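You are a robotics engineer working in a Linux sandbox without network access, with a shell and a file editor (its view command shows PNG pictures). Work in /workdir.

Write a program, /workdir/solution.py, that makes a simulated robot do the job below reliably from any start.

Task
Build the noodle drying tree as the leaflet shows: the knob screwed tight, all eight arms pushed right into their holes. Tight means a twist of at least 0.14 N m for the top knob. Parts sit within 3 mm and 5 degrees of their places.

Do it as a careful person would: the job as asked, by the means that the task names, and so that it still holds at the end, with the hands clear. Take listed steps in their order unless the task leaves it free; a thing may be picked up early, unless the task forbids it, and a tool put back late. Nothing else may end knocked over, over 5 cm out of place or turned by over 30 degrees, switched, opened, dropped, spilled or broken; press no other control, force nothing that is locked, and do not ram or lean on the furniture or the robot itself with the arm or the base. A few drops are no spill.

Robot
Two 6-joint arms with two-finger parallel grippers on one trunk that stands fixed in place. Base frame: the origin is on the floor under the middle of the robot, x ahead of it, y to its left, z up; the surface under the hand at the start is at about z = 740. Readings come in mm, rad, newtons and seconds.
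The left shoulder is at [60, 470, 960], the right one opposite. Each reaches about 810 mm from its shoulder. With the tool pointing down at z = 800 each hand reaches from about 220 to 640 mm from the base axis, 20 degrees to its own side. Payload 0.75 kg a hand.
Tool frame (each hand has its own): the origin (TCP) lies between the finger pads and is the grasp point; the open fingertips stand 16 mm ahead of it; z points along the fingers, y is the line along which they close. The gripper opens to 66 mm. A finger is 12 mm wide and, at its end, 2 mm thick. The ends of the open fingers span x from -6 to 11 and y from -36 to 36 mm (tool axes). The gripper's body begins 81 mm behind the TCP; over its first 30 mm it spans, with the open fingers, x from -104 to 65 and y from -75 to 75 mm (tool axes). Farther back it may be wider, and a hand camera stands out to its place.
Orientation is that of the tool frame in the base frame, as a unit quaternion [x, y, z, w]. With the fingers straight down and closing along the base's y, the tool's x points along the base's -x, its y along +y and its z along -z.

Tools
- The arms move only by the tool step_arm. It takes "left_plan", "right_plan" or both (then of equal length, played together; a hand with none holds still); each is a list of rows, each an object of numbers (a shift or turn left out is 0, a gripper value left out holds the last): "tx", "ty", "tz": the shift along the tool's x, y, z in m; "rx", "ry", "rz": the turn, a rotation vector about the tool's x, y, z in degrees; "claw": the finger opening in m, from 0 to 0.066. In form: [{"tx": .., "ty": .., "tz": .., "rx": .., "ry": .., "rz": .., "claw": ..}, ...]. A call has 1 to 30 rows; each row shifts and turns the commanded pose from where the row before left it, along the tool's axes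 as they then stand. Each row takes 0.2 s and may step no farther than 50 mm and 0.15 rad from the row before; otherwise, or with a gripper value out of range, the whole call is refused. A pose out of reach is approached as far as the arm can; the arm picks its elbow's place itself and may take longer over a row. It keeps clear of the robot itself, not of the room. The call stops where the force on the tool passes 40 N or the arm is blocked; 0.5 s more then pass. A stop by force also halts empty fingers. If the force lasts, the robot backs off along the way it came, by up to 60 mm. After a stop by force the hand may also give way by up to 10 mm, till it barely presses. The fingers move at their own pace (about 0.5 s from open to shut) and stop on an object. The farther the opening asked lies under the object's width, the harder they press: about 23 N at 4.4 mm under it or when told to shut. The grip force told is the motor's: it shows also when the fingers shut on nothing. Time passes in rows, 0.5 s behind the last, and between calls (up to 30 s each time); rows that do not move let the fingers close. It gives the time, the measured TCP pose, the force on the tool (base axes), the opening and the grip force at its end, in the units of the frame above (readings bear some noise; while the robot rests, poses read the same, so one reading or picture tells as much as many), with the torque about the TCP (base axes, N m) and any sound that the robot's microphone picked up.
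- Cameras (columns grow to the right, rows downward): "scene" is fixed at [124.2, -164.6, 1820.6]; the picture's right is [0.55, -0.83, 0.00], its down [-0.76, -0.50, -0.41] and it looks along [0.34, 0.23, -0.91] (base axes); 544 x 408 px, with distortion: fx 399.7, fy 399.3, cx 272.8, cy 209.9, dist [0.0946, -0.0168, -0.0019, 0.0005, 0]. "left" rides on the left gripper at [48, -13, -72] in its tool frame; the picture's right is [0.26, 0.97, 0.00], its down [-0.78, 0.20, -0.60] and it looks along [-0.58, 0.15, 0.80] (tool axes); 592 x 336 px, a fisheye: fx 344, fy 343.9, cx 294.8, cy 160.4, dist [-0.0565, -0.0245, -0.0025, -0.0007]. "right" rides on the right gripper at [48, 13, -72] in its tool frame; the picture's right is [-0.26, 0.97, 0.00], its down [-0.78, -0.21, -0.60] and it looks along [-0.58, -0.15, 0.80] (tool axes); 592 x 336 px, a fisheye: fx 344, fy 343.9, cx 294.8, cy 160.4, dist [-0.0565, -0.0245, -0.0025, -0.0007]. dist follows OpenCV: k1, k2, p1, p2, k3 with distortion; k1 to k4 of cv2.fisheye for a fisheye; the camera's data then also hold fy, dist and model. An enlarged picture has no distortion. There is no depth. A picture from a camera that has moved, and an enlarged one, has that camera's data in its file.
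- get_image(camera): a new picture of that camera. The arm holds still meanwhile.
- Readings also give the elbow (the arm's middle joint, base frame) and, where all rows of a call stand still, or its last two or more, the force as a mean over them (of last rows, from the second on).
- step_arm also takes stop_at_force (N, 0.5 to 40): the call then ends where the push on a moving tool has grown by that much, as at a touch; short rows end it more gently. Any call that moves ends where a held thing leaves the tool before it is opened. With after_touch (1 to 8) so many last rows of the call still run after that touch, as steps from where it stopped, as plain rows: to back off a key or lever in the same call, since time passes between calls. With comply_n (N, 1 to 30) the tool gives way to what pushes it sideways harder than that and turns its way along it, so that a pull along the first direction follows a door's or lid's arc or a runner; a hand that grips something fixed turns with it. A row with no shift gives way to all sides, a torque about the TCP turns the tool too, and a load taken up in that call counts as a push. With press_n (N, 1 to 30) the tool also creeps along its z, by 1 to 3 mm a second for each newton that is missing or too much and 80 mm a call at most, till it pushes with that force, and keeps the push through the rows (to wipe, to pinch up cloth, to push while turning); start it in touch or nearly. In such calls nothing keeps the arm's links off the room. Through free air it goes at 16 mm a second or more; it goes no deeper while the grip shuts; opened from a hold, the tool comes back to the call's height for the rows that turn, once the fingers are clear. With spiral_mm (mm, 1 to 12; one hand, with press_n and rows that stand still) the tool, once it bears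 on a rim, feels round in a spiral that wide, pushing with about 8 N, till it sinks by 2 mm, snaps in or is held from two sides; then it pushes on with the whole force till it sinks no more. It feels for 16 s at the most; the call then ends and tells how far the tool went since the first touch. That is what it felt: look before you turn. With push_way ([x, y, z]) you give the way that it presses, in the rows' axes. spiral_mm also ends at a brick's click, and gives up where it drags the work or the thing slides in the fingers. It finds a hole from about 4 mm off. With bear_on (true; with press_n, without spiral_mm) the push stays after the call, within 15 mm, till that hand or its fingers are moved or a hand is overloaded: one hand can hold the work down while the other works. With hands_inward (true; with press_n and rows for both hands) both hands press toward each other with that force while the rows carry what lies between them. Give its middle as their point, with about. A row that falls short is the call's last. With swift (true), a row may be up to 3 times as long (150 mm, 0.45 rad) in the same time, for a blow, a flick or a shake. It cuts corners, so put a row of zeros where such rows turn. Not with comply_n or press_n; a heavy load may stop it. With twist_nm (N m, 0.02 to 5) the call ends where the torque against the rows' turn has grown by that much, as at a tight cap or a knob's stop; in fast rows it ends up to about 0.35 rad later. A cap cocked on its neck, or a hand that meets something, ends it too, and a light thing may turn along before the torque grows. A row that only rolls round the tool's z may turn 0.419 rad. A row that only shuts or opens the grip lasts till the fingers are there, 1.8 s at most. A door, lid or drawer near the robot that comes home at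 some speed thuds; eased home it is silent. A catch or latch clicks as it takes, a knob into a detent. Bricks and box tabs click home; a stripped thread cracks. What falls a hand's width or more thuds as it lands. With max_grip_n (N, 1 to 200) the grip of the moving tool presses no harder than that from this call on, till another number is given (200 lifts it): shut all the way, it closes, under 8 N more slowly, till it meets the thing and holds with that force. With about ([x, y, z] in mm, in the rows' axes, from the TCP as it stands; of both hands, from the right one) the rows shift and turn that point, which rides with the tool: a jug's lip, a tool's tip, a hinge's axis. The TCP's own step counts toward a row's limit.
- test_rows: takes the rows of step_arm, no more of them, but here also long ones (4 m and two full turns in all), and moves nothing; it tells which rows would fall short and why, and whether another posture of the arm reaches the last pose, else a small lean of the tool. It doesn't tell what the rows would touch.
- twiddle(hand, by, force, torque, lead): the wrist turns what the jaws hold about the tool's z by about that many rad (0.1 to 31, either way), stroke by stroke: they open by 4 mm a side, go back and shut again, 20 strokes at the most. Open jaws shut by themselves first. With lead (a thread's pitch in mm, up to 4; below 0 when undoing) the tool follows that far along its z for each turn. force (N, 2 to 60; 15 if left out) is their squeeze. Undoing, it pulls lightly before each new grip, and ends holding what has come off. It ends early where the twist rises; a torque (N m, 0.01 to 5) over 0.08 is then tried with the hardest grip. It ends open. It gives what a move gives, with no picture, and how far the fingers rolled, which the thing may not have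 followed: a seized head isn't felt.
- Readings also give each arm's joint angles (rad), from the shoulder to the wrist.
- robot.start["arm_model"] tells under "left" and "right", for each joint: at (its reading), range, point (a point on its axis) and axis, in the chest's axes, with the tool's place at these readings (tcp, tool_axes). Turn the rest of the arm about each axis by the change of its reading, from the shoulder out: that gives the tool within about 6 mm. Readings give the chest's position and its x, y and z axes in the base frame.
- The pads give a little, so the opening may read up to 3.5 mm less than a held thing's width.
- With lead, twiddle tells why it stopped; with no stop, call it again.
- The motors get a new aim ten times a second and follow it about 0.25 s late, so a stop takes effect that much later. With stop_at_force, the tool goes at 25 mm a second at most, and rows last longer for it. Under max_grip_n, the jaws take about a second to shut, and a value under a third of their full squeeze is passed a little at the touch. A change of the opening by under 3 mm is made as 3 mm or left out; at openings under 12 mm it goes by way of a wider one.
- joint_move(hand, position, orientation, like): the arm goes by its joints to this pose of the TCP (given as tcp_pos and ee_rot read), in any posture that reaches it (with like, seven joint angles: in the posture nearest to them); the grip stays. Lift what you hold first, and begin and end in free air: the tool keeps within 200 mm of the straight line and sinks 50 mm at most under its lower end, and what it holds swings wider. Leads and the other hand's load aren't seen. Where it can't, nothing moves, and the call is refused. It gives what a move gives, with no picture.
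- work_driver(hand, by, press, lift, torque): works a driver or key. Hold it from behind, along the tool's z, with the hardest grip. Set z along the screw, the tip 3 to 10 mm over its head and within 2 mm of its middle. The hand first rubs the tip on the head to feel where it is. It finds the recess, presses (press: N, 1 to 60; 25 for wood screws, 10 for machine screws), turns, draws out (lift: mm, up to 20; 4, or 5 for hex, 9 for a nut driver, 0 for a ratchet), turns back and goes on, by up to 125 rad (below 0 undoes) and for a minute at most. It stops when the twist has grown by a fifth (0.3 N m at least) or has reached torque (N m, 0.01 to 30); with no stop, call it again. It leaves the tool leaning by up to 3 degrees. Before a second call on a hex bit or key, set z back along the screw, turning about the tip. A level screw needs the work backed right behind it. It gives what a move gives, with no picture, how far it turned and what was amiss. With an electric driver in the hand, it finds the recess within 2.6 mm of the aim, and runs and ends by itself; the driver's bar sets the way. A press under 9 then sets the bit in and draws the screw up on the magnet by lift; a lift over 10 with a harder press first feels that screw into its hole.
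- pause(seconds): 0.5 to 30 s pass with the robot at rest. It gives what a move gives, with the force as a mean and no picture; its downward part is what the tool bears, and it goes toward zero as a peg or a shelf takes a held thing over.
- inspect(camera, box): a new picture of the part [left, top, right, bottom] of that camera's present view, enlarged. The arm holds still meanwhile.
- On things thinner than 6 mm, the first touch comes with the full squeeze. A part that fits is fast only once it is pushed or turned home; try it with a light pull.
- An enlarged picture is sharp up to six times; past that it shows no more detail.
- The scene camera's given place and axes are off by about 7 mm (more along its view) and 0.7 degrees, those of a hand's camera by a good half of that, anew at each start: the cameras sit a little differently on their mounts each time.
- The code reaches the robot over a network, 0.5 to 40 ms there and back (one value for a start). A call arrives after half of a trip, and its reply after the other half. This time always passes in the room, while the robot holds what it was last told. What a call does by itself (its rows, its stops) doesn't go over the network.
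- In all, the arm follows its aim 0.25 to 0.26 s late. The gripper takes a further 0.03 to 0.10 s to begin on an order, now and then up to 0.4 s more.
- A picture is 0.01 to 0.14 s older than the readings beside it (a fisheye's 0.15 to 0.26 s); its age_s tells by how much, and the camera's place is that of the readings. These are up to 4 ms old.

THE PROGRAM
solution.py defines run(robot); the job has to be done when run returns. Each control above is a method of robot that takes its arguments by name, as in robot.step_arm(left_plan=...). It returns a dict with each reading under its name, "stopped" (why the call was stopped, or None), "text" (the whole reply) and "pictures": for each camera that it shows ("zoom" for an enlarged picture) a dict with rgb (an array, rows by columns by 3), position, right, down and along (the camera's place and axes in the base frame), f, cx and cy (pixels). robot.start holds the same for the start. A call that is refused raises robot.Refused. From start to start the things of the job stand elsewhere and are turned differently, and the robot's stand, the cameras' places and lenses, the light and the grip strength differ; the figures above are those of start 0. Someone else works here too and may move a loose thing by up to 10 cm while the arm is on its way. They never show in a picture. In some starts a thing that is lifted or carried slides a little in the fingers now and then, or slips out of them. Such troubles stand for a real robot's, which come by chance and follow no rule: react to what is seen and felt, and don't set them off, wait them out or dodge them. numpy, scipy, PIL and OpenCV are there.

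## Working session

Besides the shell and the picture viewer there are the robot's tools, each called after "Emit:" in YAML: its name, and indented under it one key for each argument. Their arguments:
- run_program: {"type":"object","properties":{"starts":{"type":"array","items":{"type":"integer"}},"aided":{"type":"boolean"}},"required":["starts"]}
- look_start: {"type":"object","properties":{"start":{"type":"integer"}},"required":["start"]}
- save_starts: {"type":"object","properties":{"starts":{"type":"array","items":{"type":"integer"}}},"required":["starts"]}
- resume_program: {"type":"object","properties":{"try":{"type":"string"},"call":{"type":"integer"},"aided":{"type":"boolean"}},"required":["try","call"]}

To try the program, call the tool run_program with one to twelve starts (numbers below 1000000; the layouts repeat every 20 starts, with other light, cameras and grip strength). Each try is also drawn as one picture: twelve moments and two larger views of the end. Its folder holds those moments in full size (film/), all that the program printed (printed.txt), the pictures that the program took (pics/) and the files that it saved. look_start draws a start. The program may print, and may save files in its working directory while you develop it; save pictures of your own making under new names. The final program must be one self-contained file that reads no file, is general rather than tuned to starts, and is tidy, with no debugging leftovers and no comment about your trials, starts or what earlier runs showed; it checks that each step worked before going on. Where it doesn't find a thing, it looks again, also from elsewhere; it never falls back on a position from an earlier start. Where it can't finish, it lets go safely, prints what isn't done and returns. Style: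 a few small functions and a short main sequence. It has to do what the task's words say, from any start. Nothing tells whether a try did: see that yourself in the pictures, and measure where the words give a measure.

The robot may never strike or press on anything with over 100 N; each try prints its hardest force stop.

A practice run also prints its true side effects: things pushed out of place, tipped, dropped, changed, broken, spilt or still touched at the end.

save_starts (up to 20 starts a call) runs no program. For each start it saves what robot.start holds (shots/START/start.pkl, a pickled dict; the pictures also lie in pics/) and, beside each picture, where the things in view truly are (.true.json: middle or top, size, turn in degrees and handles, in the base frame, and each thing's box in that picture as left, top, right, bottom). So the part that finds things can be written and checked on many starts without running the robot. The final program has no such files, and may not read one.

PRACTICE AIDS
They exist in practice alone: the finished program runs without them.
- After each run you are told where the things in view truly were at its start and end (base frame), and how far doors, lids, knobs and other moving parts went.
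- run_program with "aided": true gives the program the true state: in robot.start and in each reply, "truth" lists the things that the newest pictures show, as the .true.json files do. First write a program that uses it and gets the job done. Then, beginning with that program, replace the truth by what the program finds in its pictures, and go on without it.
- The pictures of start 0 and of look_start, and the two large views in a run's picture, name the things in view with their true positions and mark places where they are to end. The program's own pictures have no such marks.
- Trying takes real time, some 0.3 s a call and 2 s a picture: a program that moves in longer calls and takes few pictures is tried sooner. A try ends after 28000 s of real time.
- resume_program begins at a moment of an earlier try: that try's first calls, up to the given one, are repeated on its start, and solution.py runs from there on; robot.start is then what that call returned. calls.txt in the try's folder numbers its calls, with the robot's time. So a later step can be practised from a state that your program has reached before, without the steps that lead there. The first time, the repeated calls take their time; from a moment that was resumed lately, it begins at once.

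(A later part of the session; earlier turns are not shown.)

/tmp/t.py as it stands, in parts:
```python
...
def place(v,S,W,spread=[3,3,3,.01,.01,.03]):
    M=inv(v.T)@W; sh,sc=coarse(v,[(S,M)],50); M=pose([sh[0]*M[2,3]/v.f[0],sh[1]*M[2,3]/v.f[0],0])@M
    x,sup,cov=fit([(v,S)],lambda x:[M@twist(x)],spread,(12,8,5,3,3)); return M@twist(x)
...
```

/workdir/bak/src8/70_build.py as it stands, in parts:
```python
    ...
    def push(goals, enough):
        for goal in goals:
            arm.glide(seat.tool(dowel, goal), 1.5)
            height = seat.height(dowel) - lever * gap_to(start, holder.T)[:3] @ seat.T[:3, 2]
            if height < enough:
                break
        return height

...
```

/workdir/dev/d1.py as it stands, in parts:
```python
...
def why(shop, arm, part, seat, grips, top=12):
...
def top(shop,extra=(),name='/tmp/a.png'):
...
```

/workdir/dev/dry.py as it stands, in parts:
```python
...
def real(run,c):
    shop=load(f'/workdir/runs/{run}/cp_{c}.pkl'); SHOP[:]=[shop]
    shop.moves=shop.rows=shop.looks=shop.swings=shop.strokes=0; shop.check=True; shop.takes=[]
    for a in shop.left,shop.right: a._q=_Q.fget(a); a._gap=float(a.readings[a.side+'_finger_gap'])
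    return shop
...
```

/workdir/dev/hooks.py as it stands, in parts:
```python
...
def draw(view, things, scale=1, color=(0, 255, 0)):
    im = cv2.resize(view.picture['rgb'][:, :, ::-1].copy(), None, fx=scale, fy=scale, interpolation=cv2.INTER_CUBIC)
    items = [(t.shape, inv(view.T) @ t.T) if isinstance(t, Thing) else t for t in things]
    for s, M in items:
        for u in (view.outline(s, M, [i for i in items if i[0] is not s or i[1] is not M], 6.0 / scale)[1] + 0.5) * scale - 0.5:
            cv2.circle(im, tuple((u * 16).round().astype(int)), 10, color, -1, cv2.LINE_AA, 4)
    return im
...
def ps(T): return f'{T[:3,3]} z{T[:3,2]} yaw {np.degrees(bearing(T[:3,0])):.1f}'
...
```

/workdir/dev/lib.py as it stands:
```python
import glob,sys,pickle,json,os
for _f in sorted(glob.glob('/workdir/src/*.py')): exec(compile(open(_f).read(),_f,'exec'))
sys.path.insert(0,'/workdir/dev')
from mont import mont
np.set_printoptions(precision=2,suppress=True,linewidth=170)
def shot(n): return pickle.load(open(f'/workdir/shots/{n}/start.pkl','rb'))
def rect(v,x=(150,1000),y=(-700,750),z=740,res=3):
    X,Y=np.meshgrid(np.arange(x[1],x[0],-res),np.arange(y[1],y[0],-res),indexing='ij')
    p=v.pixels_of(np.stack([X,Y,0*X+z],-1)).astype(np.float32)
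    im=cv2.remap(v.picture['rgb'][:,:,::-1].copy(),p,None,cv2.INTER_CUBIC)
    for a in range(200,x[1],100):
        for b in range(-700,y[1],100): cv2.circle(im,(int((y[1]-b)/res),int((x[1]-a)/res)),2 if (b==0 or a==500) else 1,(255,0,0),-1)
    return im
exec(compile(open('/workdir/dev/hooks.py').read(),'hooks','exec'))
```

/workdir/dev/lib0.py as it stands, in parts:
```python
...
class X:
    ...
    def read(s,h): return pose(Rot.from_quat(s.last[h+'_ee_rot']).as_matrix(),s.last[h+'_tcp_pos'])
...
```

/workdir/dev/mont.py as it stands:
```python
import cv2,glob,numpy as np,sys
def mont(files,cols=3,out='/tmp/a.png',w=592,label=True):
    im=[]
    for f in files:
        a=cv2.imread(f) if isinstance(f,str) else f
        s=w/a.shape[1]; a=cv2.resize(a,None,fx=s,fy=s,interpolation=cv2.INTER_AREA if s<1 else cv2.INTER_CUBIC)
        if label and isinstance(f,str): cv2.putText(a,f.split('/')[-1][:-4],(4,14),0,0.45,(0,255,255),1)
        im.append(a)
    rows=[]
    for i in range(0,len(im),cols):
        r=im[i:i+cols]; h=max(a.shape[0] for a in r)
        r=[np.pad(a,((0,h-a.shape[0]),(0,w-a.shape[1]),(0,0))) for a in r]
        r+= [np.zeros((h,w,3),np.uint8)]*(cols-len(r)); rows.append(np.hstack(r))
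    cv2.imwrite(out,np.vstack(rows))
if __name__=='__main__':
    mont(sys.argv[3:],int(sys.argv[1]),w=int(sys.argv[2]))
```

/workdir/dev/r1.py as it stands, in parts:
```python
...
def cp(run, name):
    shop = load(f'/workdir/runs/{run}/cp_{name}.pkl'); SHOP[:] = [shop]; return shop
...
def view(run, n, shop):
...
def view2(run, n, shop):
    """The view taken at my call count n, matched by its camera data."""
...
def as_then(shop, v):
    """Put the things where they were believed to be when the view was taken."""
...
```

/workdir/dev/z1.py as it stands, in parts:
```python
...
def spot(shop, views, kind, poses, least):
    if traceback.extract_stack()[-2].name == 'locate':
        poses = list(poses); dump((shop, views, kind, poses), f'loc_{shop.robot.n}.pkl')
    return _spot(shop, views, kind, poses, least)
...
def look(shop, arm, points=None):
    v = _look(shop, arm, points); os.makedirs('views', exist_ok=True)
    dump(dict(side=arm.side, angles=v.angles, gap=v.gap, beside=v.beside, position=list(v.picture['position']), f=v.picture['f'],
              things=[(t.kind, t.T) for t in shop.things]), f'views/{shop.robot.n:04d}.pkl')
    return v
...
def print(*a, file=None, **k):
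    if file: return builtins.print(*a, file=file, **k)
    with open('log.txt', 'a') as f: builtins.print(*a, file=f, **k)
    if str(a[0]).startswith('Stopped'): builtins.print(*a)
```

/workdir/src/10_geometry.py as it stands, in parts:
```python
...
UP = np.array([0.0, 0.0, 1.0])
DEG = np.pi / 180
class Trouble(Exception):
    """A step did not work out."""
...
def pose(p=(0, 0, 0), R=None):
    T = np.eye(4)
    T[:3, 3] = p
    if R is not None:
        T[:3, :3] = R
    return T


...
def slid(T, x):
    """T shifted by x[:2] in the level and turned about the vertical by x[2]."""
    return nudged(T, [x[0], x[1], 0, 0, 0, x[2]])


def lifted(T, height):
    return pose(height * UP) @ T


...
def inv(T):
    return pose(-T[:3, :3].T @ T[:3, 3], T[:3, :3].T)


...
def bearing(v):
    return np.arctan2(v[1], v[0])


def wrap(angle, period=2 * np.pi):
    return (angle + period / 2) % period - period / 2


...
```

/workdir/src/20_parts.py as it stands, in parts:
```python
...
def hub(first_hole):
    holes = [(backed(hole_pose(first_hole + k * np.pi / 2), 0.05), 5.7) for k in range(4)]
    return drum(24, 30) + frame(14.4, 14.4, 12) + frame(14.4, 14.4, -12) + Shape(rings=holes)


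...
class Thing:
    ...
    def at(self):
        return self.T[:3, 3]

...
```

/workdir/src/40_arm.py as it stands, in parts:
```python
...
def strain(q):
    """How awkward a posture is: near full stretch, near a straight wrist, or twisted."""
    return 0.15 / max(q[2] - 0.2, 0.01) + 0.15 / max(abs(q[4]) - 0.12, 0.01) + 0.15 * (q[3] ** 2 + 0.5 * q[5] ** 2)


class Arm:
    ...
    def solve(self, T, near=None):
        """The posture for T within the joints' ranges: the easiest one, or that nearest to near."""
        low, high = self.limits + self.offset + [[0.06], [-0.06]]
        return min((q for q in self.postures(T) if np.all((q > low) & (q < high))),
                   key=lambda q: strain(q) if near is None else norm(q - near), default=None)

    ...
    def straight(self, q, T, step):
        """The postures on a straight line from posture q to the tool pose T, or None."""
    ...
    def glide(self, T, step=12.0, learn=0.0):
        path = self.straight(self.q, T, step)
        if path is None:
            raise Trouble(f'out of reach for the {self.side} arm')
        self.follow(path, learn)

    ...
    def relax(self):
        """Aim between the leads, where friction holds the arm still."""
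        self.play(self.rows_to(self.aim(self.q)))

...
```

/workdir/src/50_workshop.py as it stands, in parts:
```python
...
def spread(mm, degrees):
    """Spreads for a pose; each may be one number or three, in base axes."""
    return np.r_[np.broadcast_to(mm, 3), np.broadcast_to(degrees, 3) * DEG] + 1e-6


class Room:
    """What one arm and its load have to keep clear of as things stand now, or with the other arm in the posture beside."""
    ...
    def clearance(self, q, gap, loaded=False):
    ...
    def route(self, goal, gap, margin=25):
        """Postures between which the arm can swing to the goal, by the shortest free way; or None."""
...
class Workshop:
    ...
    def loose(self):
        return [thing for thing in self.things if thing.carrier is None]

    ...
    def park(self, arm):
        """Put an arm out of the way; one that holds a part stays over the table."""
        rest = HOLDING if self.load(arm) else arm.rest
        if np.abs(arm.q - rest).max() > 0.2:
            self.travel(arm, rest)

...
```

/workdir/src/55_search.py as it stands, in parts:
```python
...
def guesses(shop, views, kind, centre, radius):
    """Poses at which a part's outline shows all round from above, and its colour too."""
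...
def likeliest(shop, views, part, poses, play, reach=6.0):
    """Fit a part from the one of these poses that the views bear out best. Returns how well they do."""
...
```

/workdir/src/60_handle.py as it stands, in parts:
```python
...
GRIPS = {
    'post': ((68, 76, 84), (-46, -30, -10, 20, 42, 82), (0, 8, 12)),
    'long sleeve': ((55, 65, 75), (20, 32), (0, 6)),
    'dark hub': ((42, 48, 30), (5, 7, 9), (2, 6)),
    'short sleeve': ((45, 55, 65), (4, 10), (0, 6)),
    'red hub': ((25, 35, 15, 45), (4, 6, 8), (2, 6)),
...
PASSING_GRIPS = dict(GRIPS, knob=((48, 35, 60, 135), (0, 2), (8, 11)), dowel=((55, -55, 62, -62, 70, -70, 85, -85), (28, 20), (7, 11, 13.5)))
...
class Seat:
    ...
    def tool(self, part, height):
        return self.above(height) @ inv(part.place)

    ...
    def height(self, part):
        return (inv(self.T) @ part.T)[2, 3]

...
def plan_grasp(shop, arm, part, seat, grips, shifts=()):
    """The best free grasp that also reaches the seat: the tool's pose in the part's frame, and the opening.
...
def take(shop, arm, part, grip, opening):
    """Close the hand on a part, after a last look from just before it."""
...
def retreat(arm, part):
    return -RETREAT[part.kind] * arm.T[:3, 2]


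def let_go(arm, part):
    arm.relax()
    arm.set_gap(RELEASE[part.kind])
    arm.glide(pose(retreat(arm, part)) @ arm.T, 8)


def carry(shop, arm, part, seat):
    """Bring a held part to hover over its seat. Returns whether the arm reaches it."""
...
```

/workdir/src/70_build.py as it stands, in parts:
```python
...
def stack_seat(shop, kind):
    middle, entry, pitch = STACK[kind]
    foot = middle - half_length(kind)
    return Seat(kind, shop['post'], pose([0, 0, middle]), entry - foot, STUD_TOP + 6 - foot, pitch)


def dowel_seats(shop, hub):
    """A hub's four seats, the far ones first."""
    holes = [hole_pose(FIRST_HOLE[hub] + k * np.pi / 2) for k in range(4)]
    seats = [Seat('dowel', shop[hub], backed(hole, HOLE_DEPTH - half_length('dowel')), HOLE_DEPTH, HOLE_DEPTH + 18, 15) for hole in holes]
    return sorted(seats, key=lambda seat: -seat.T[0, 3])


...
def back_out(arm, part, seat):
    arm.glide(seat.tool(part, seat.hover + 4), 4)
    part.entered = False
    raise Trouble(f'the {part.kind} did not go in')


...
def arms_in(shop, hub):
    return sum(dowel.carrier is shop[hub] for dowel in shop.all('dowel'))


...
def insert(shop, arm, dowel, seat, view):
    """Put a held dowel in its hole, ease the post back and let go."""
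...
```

```bash
cd /workdir && cat > /tmp/ed.py <<'EOF'
import sys; sys.path.insert(0,'dev'); from sub import sub
sub('50', '''        """Swing the arm to a posture by a free way."""
        room = Room(self, arm)
''', '''        """Swing the arm to a posture by a free way."""
        if goal is None:
            raise Trouble(f'out of reach for the {arm.side} arm')
        room = Room(self, arm)
''')
sub('50', '''    def refine(self, views,''', '''    def look_again(self, view):
        """A new view from where that one was taken, and placed as it is."""
        again = self.look(view.arm, view.points)
        again.T = view.T @ inv(view.told) @ again.told
        return again

    def refine(self, views,''')
sub('60', '''        if carry(shop, giver, part, meeting) and (grasp := plan_grasp(shop, taker, part, seat, GRIPS[part.kind], [retreat(giver, part)])):
            giver.relax()
            take(shop, taker, part, *grasp)
            return let_go(giver, part)
''', '''        if carry(shop, giver, part, meeting):
            giver.relax()
            if grasp := plan_grasp(shop, taker, part, seat, GRIPS[part.kind], [retreat(giver, part)]):
                take(shop, taker, part, *grasp)
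                return let_go(giver, part)
''')
sub('70', '''    again = shop.look(view.arm, view.points)
    again.T = view.T @ inv(view.told) @ again.told
    found = shop.refine([again], tree_play''', '''    found = shop.refine([shop.look_again(view)], tree_play''')
sub('70', '''        if high is not None and arm.straight(high, lifted(T, -30), 14):
            options.append((strain(high) + abs(lean - 35) / 60 + abs(aside) / 90, T, high))
    for _, T, high in sorted(options, key=lambda option: option[0]):
        if room.clearance(high, 0) > 8 and room.clearance(arm.solve(lifted(T, 6), high), 0) > 2 and room.route(high, 0, 12):
''', '''        if high is not None and (down := arm.straight(high, lifted(T, -32), 20)):
            options.append((strain(high) + abs(lean - 35) / 60 + abs(aside) / 90, T, high, down[0]))
    for _, T, high, low in sorted(options, key=lambda option: option[0]):
        if room.clearance(high, 0) > 8 and room.clearance(low, 0) > 2 and room.route(high, 0, 12):
''')
sub('70', '''    arm.glide(pose(5 * np.cross(UP, dowel.axis)) @ arm.T, 1.5)
    dowel.carrier.T = slid(dowel.carrier.T, [0, 0, 2 * DEG])
''', '''    hub = dowel.carrier
    arm.glide(pose(5 * np.cross(UP, dowel.axis)) @ arm.T, 1.5)
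    hub.T = slid(hub.T, [0, 0, HUB_PLAY - wrap(bearing(hub.place[:3, 0]), np.pi / 2)])
''')
sub('70', '''# How a dowel droops in its hole, and how far a push may tip the post.
DROOP, MOST_TIP = 3 * DEG, 1.6 * DEG''', '''# How a dowel droops in its hole, how far a push may tip the post, and how far a hub turns on it.
DROOP, MOST_TIP, HUB_PLAY = 3 * DEG, 1.6 * DEG, 2 * DEG''')
sub('70', "arms_in(shop, 'red hub') == 4:", "arms_in(shop, 'red hub') > 2:")
sub('70', '''    """Start a held part into its seat. The knob catches on the stud by a light push."""
    if part.entered and seat.height(part) < seat.entry + 1:
        return
''', '''    """Start a held part into its seat. The knob catches on the stud by a light push."""
    if is_started(part, seat):
        return
''')
sub('70', '''def enter(arm, part, seat):''', '''def is_started(part, seat):
    return part.entered and seat.height(part) < seat.entry + 1


def enter(arm, part, seat):''')
sub('70', '''def regrip(shop, arm, knob):''', '''def start_knob(shop, arm, knob, seat, view):
    """Put the knob on the stud and lift it again. If it has caught, the loose post brings the washer up with it."""
    washer = shop['washer']
    enter(arm, knob, seat)
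    stood, low = washer.T, knob.at[2]
    arm.glide(seat.tool(knob, seat.entry + 9), 2)
    rise = knob.at[2] - low
    likeliest(shop, [shop.look_again(view)], washer, [stood, lifted(stood, rise)], spread([3, 3, 1], 1))
    risen, washer.T = washer.at[2] - stood[2, 3], stood
    if risen < rise / 2:
        back_out(arm, knob, seat)
    arm.glide(seat.tool(knob, seat.entry - 3.5), 2)


def regrip(shop, arm, knob):''')
sub('70', '''    enter(arm, part, seat)
    shop.park(view.arm)
''', '''    if part.kind != 'knob':
        enter(arm, part, seat)
    elif not part.entered:
        start_knob(shop, arm, part, seat, view)
    shop.park(view.arm)
''')
sub('70', '''def is_started(part, seat):
    return part.entered and seat.height(part) < seat.entry + 1


''', '')
sub('70', '''    if is_started(part, seat):''', '''    if part.entered and seat.height(part) < seat.entry + 1:''')
sub('55', '''            views.append(shop.look(arm))
    return views
''', '''            views.append(shop.look(arm))
    if not views:
        raise Trouble('no view of the table')
    return views
''')
sub('55', '''    seen = spot(shop, views, part.kind, [part.T, *guesses(shop, views, part.kind, part.at, 30)], 0.3)
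''', '''    seen = spot(shop, views, part.kind, [part.T, *guesses(shop, views, part.kind, part.at, 30)], 0.3) if views else None
''')
EOF
python3 /tmp/ed.py
cat > /tmp/k1.py <<'EOF'
exec(open('/workdir/dev/r1.py').read())
run='097_start51'
shop=cp('096_start51','c541'); seat=stack_seat(shop,'knob')
for n in 564,567,572,575:
    v=view2(run,n,shop); as_then(shop,v); w=shop['washer']; stood=w.T
    for rise in 5,7,9:
      res=[]
      for T in stood, lifted(stood,rise):
        w.T=T; s=shop.refine([v],{w:spread([3,3,1],1)})[w]; res.append((round(s,2),(w.at-stood[:3,3]).round(1)))
      print(n,rise,res)
    w.T=stood
EOF
python3 /tmp/k1.py
```

```text
564 5 [(np.float64(0.47), array([1.6, 1.4, 0.3])), (np.float64(0.32), array([-3.5, -2.6,  4. ]))]
564 7 [(np.float64(0.47), array([1.6, 1.4, 0.3])), (np.float64(0.26), array([-5.5, -4.2,  5.4]))]
564 9 [(np.float64(0.47), array([1.6, 1.4, 0.3])), (np.float64(0.16), array([ 1.6,  5.6, 10.2]))]
567 5 [(np.float64(0.57), array([0.9, 0.6, 0.2])), (np.float64(0.22), array([-4.2, -3.4,  3.6]))]
567 7 [(np.float64(0.57), array([0.9, 0.6, 0.2])), (np.float64(0.13), array([-0.9,  4.1,  7.6]))]
567 9 [(np.float64(0.57), array([0.9, 0.6, 0.2])), (np.float64(0.25), array([0.9, 0.5, 9.2]))]
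572 5 [(np.float64(0.41), array([ 1.5, -1.6,  0.1])), (np.float64(0.24), array([-3.5, -5.4,  3.7]))]
572 7 [(np.float64(0.41), array([ 1.5, -1.6,  0.1])), (np.float64(0.09), array([-1.2,  2. ,  7. ]))]
572 9 [(np.float64(0.41), array([ 1.5, -1.6,  0.1])), (np.float64(0.16), array([-0. ,  4.1,  9.7]))]
575 5 [(np.float64(0.24), array([-1.2, -2.4, -0.6])), (np.float64(0.42), array([2.9, 0.4, 5.8]))]
575 7 [(np.float64(0.24), array([-1.2, -2.4, -0.6])), (np.float64(0.41), array([ 0.9, -0.9,  6.9]))]
575 9 [(np.float64(0.24), array([-1.2, -2.4, -0.6])), (np.float64(0.34), array([-1.1, -2.4,  8.2]))]
```

```bash
cd /workdir && cat > /tmp/k2.py <<'EOF'
exec(open('/workdir/dev/d1.py').read())
shop=real('096_start52','c1373')
for t in shop.loose(): print(t.kind,ps(t.T),t.sure)
d=[t for t in shop.loose() if t.kind=='dowel'][0]
seat=dowel_seats(shop,'red hub')[3]
for arm in shop.left,shop.right: why(shop,arm,d,seat,PASSING_GRIPS['dowel'],6)
top(shop,name='/tmp/b.png')
EOF
python3 /tmp/k2.py; ls runs/096_start52/film | tail -4; python3 dev/mont.py 2 800 /tmp/b.png $(ls runs/096_start52/film/* | tail -1)
```

```text
parts board [487.52 298.91 744.17] z[0. 0. 1.] yaw -2.1 True
dowel board [ 440.11 -257.91  743.59] z[ 0. -0.  1.] yaw -13.1 True
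base [372.51  51.17 755.84] z[-0. -0.  1.] yaw 16.8 True
dowel [ 447.75 -114.52  745.14] z[-0.97  0.23 -0.  ] yaw -103.0 True
left dowel [ 447.75 -114.52  745.14] options 1056 reachable 135
   lean -55 h 20 d 11 az 210 flip 0 clear -8.2 path -8.2 seatings 16 [-17.4, -18.7, 3.7, -17.2]
   lean -55 h 20 d 14 az 210 flip 0 clear -9.5 path -8.7 seatings 16 [-17.4, -17.6, 4.1, -16.2]
   lean -55 h 20 d 7 az 210 flip 0 clear -10.1 path -9.4 seatings 16 [-17.5, -20.5, 3.6, -18.0]
   lean 55 h 28 d 7 az 15 flip 0 clear -8.4 path -10.8 seatings 16 [30.0, 17.8, 28.9, 19.0]
   lean 55 h 28 d 14 az 15 flip 0 clear -8.4 path -11.2 seatings 16 [30.0, 17.8, 28.9, 19.0]
   lean 55 h 28 d 11 az 15 flip 0 clear -8.4 path -11.9 seatings 16 [30.0, 17.8, 28.9, 19.0]
right dowel [ 447.75 -114.52  745.14] options 1056 reachable 599
   lean 85 h 20 d 11 az 0 flip 1 clear -1.0 path 3.4 seatings 9 [-26.4, -26.1, -34.2, 11.0]
   lean 85 h 28 d 11 az 0 flip 1 clear -1.0 path 5.8 seatings 9 [-26.2, -26.2, -30.2, 11.6]
   lean 85 h 20 d 14 az 15 flip 1 clear -1.3 path 5.1 seatings 9 [-26.5, -26.2, -34.2, 11.6]
   lean -85 h 20 d 14 az 195 flip 1 clear -1.3 path 5.1 seatings 9 [-26.5, 6.1, -39.2, -9.6]
   lean -85 h 28 d 14 az 195 flip 1 clear -1.3 path 5.1 seatings 9 [-26.2, 8.5, -36.2, -9.6]
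   lean 85 h 28 d 14 az 15 flip 1 clear -1.3 path 5.1 seatings 9 [-26.3, -23.9, -29.7, 12.0]
08_2032s.png
09_2320s.png
10_2712s.png
11_3062s.png
```

View /tmp/a.png

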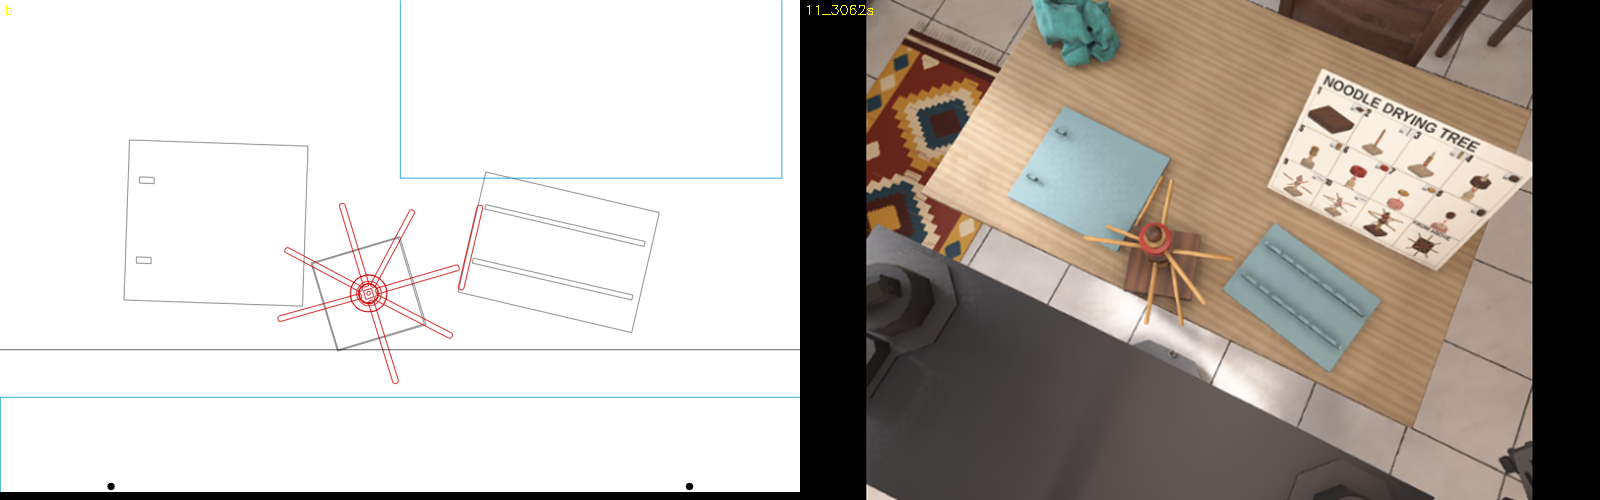

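```bash
cd /workdir && ls runs/096_start52/views | awk '$1+0>1316 && $1+0<1365' | tr '\n' ' '; cat > /tmp/k3.py <<'EOF'
exec(open('/workdir/dev/r1.py').read())
run='096_start52'; shop=cp(run,'c1316')
ns=[int(f[:4]) for f in sorted(os.listdir(f'/workdir/runs/{run}/views')) if 1316<int(f[:4])<1345]
vs=[view2(run,n,shop) for n in ns]
for k,v in enumerate(vs[:6]): cv2.imwrite(f'/tmp/v{k}.png',draw(v,shop.things,2))
print(ns,[v.model for v in vs], shop.last_seen)
EOF
python3 /tmp/k3.py; python3 dev/mont.py 2 900 /tmp/v[0-5].png; grep -i "truly, at the end" -r runs/096_start52/*.txt | head -1 | cut -c1-100; ls runs/096_start52 | grep -v "cp_\|sea_\|loc_"
```

```text
1320.pkl 1324.pkl 1328.pkl 1332.pkl 1336.pkl 1340.pkl 1344.pkl 1348.pkl 1353.pkl 1361.pkl [1320, 1324, 1328, 1332, 1336, 1340, 1344] ['fisheye', 'fisheye', 'fisheye', 'fisheye', 'fisheye', 'fisheye', None] [array([336.16, -21.6 , 944.35])]
calls.txt
dbg
film
film.png
leads.pkl
log.txt
moves.txt
pics
printed.txt
solution.py
views
```

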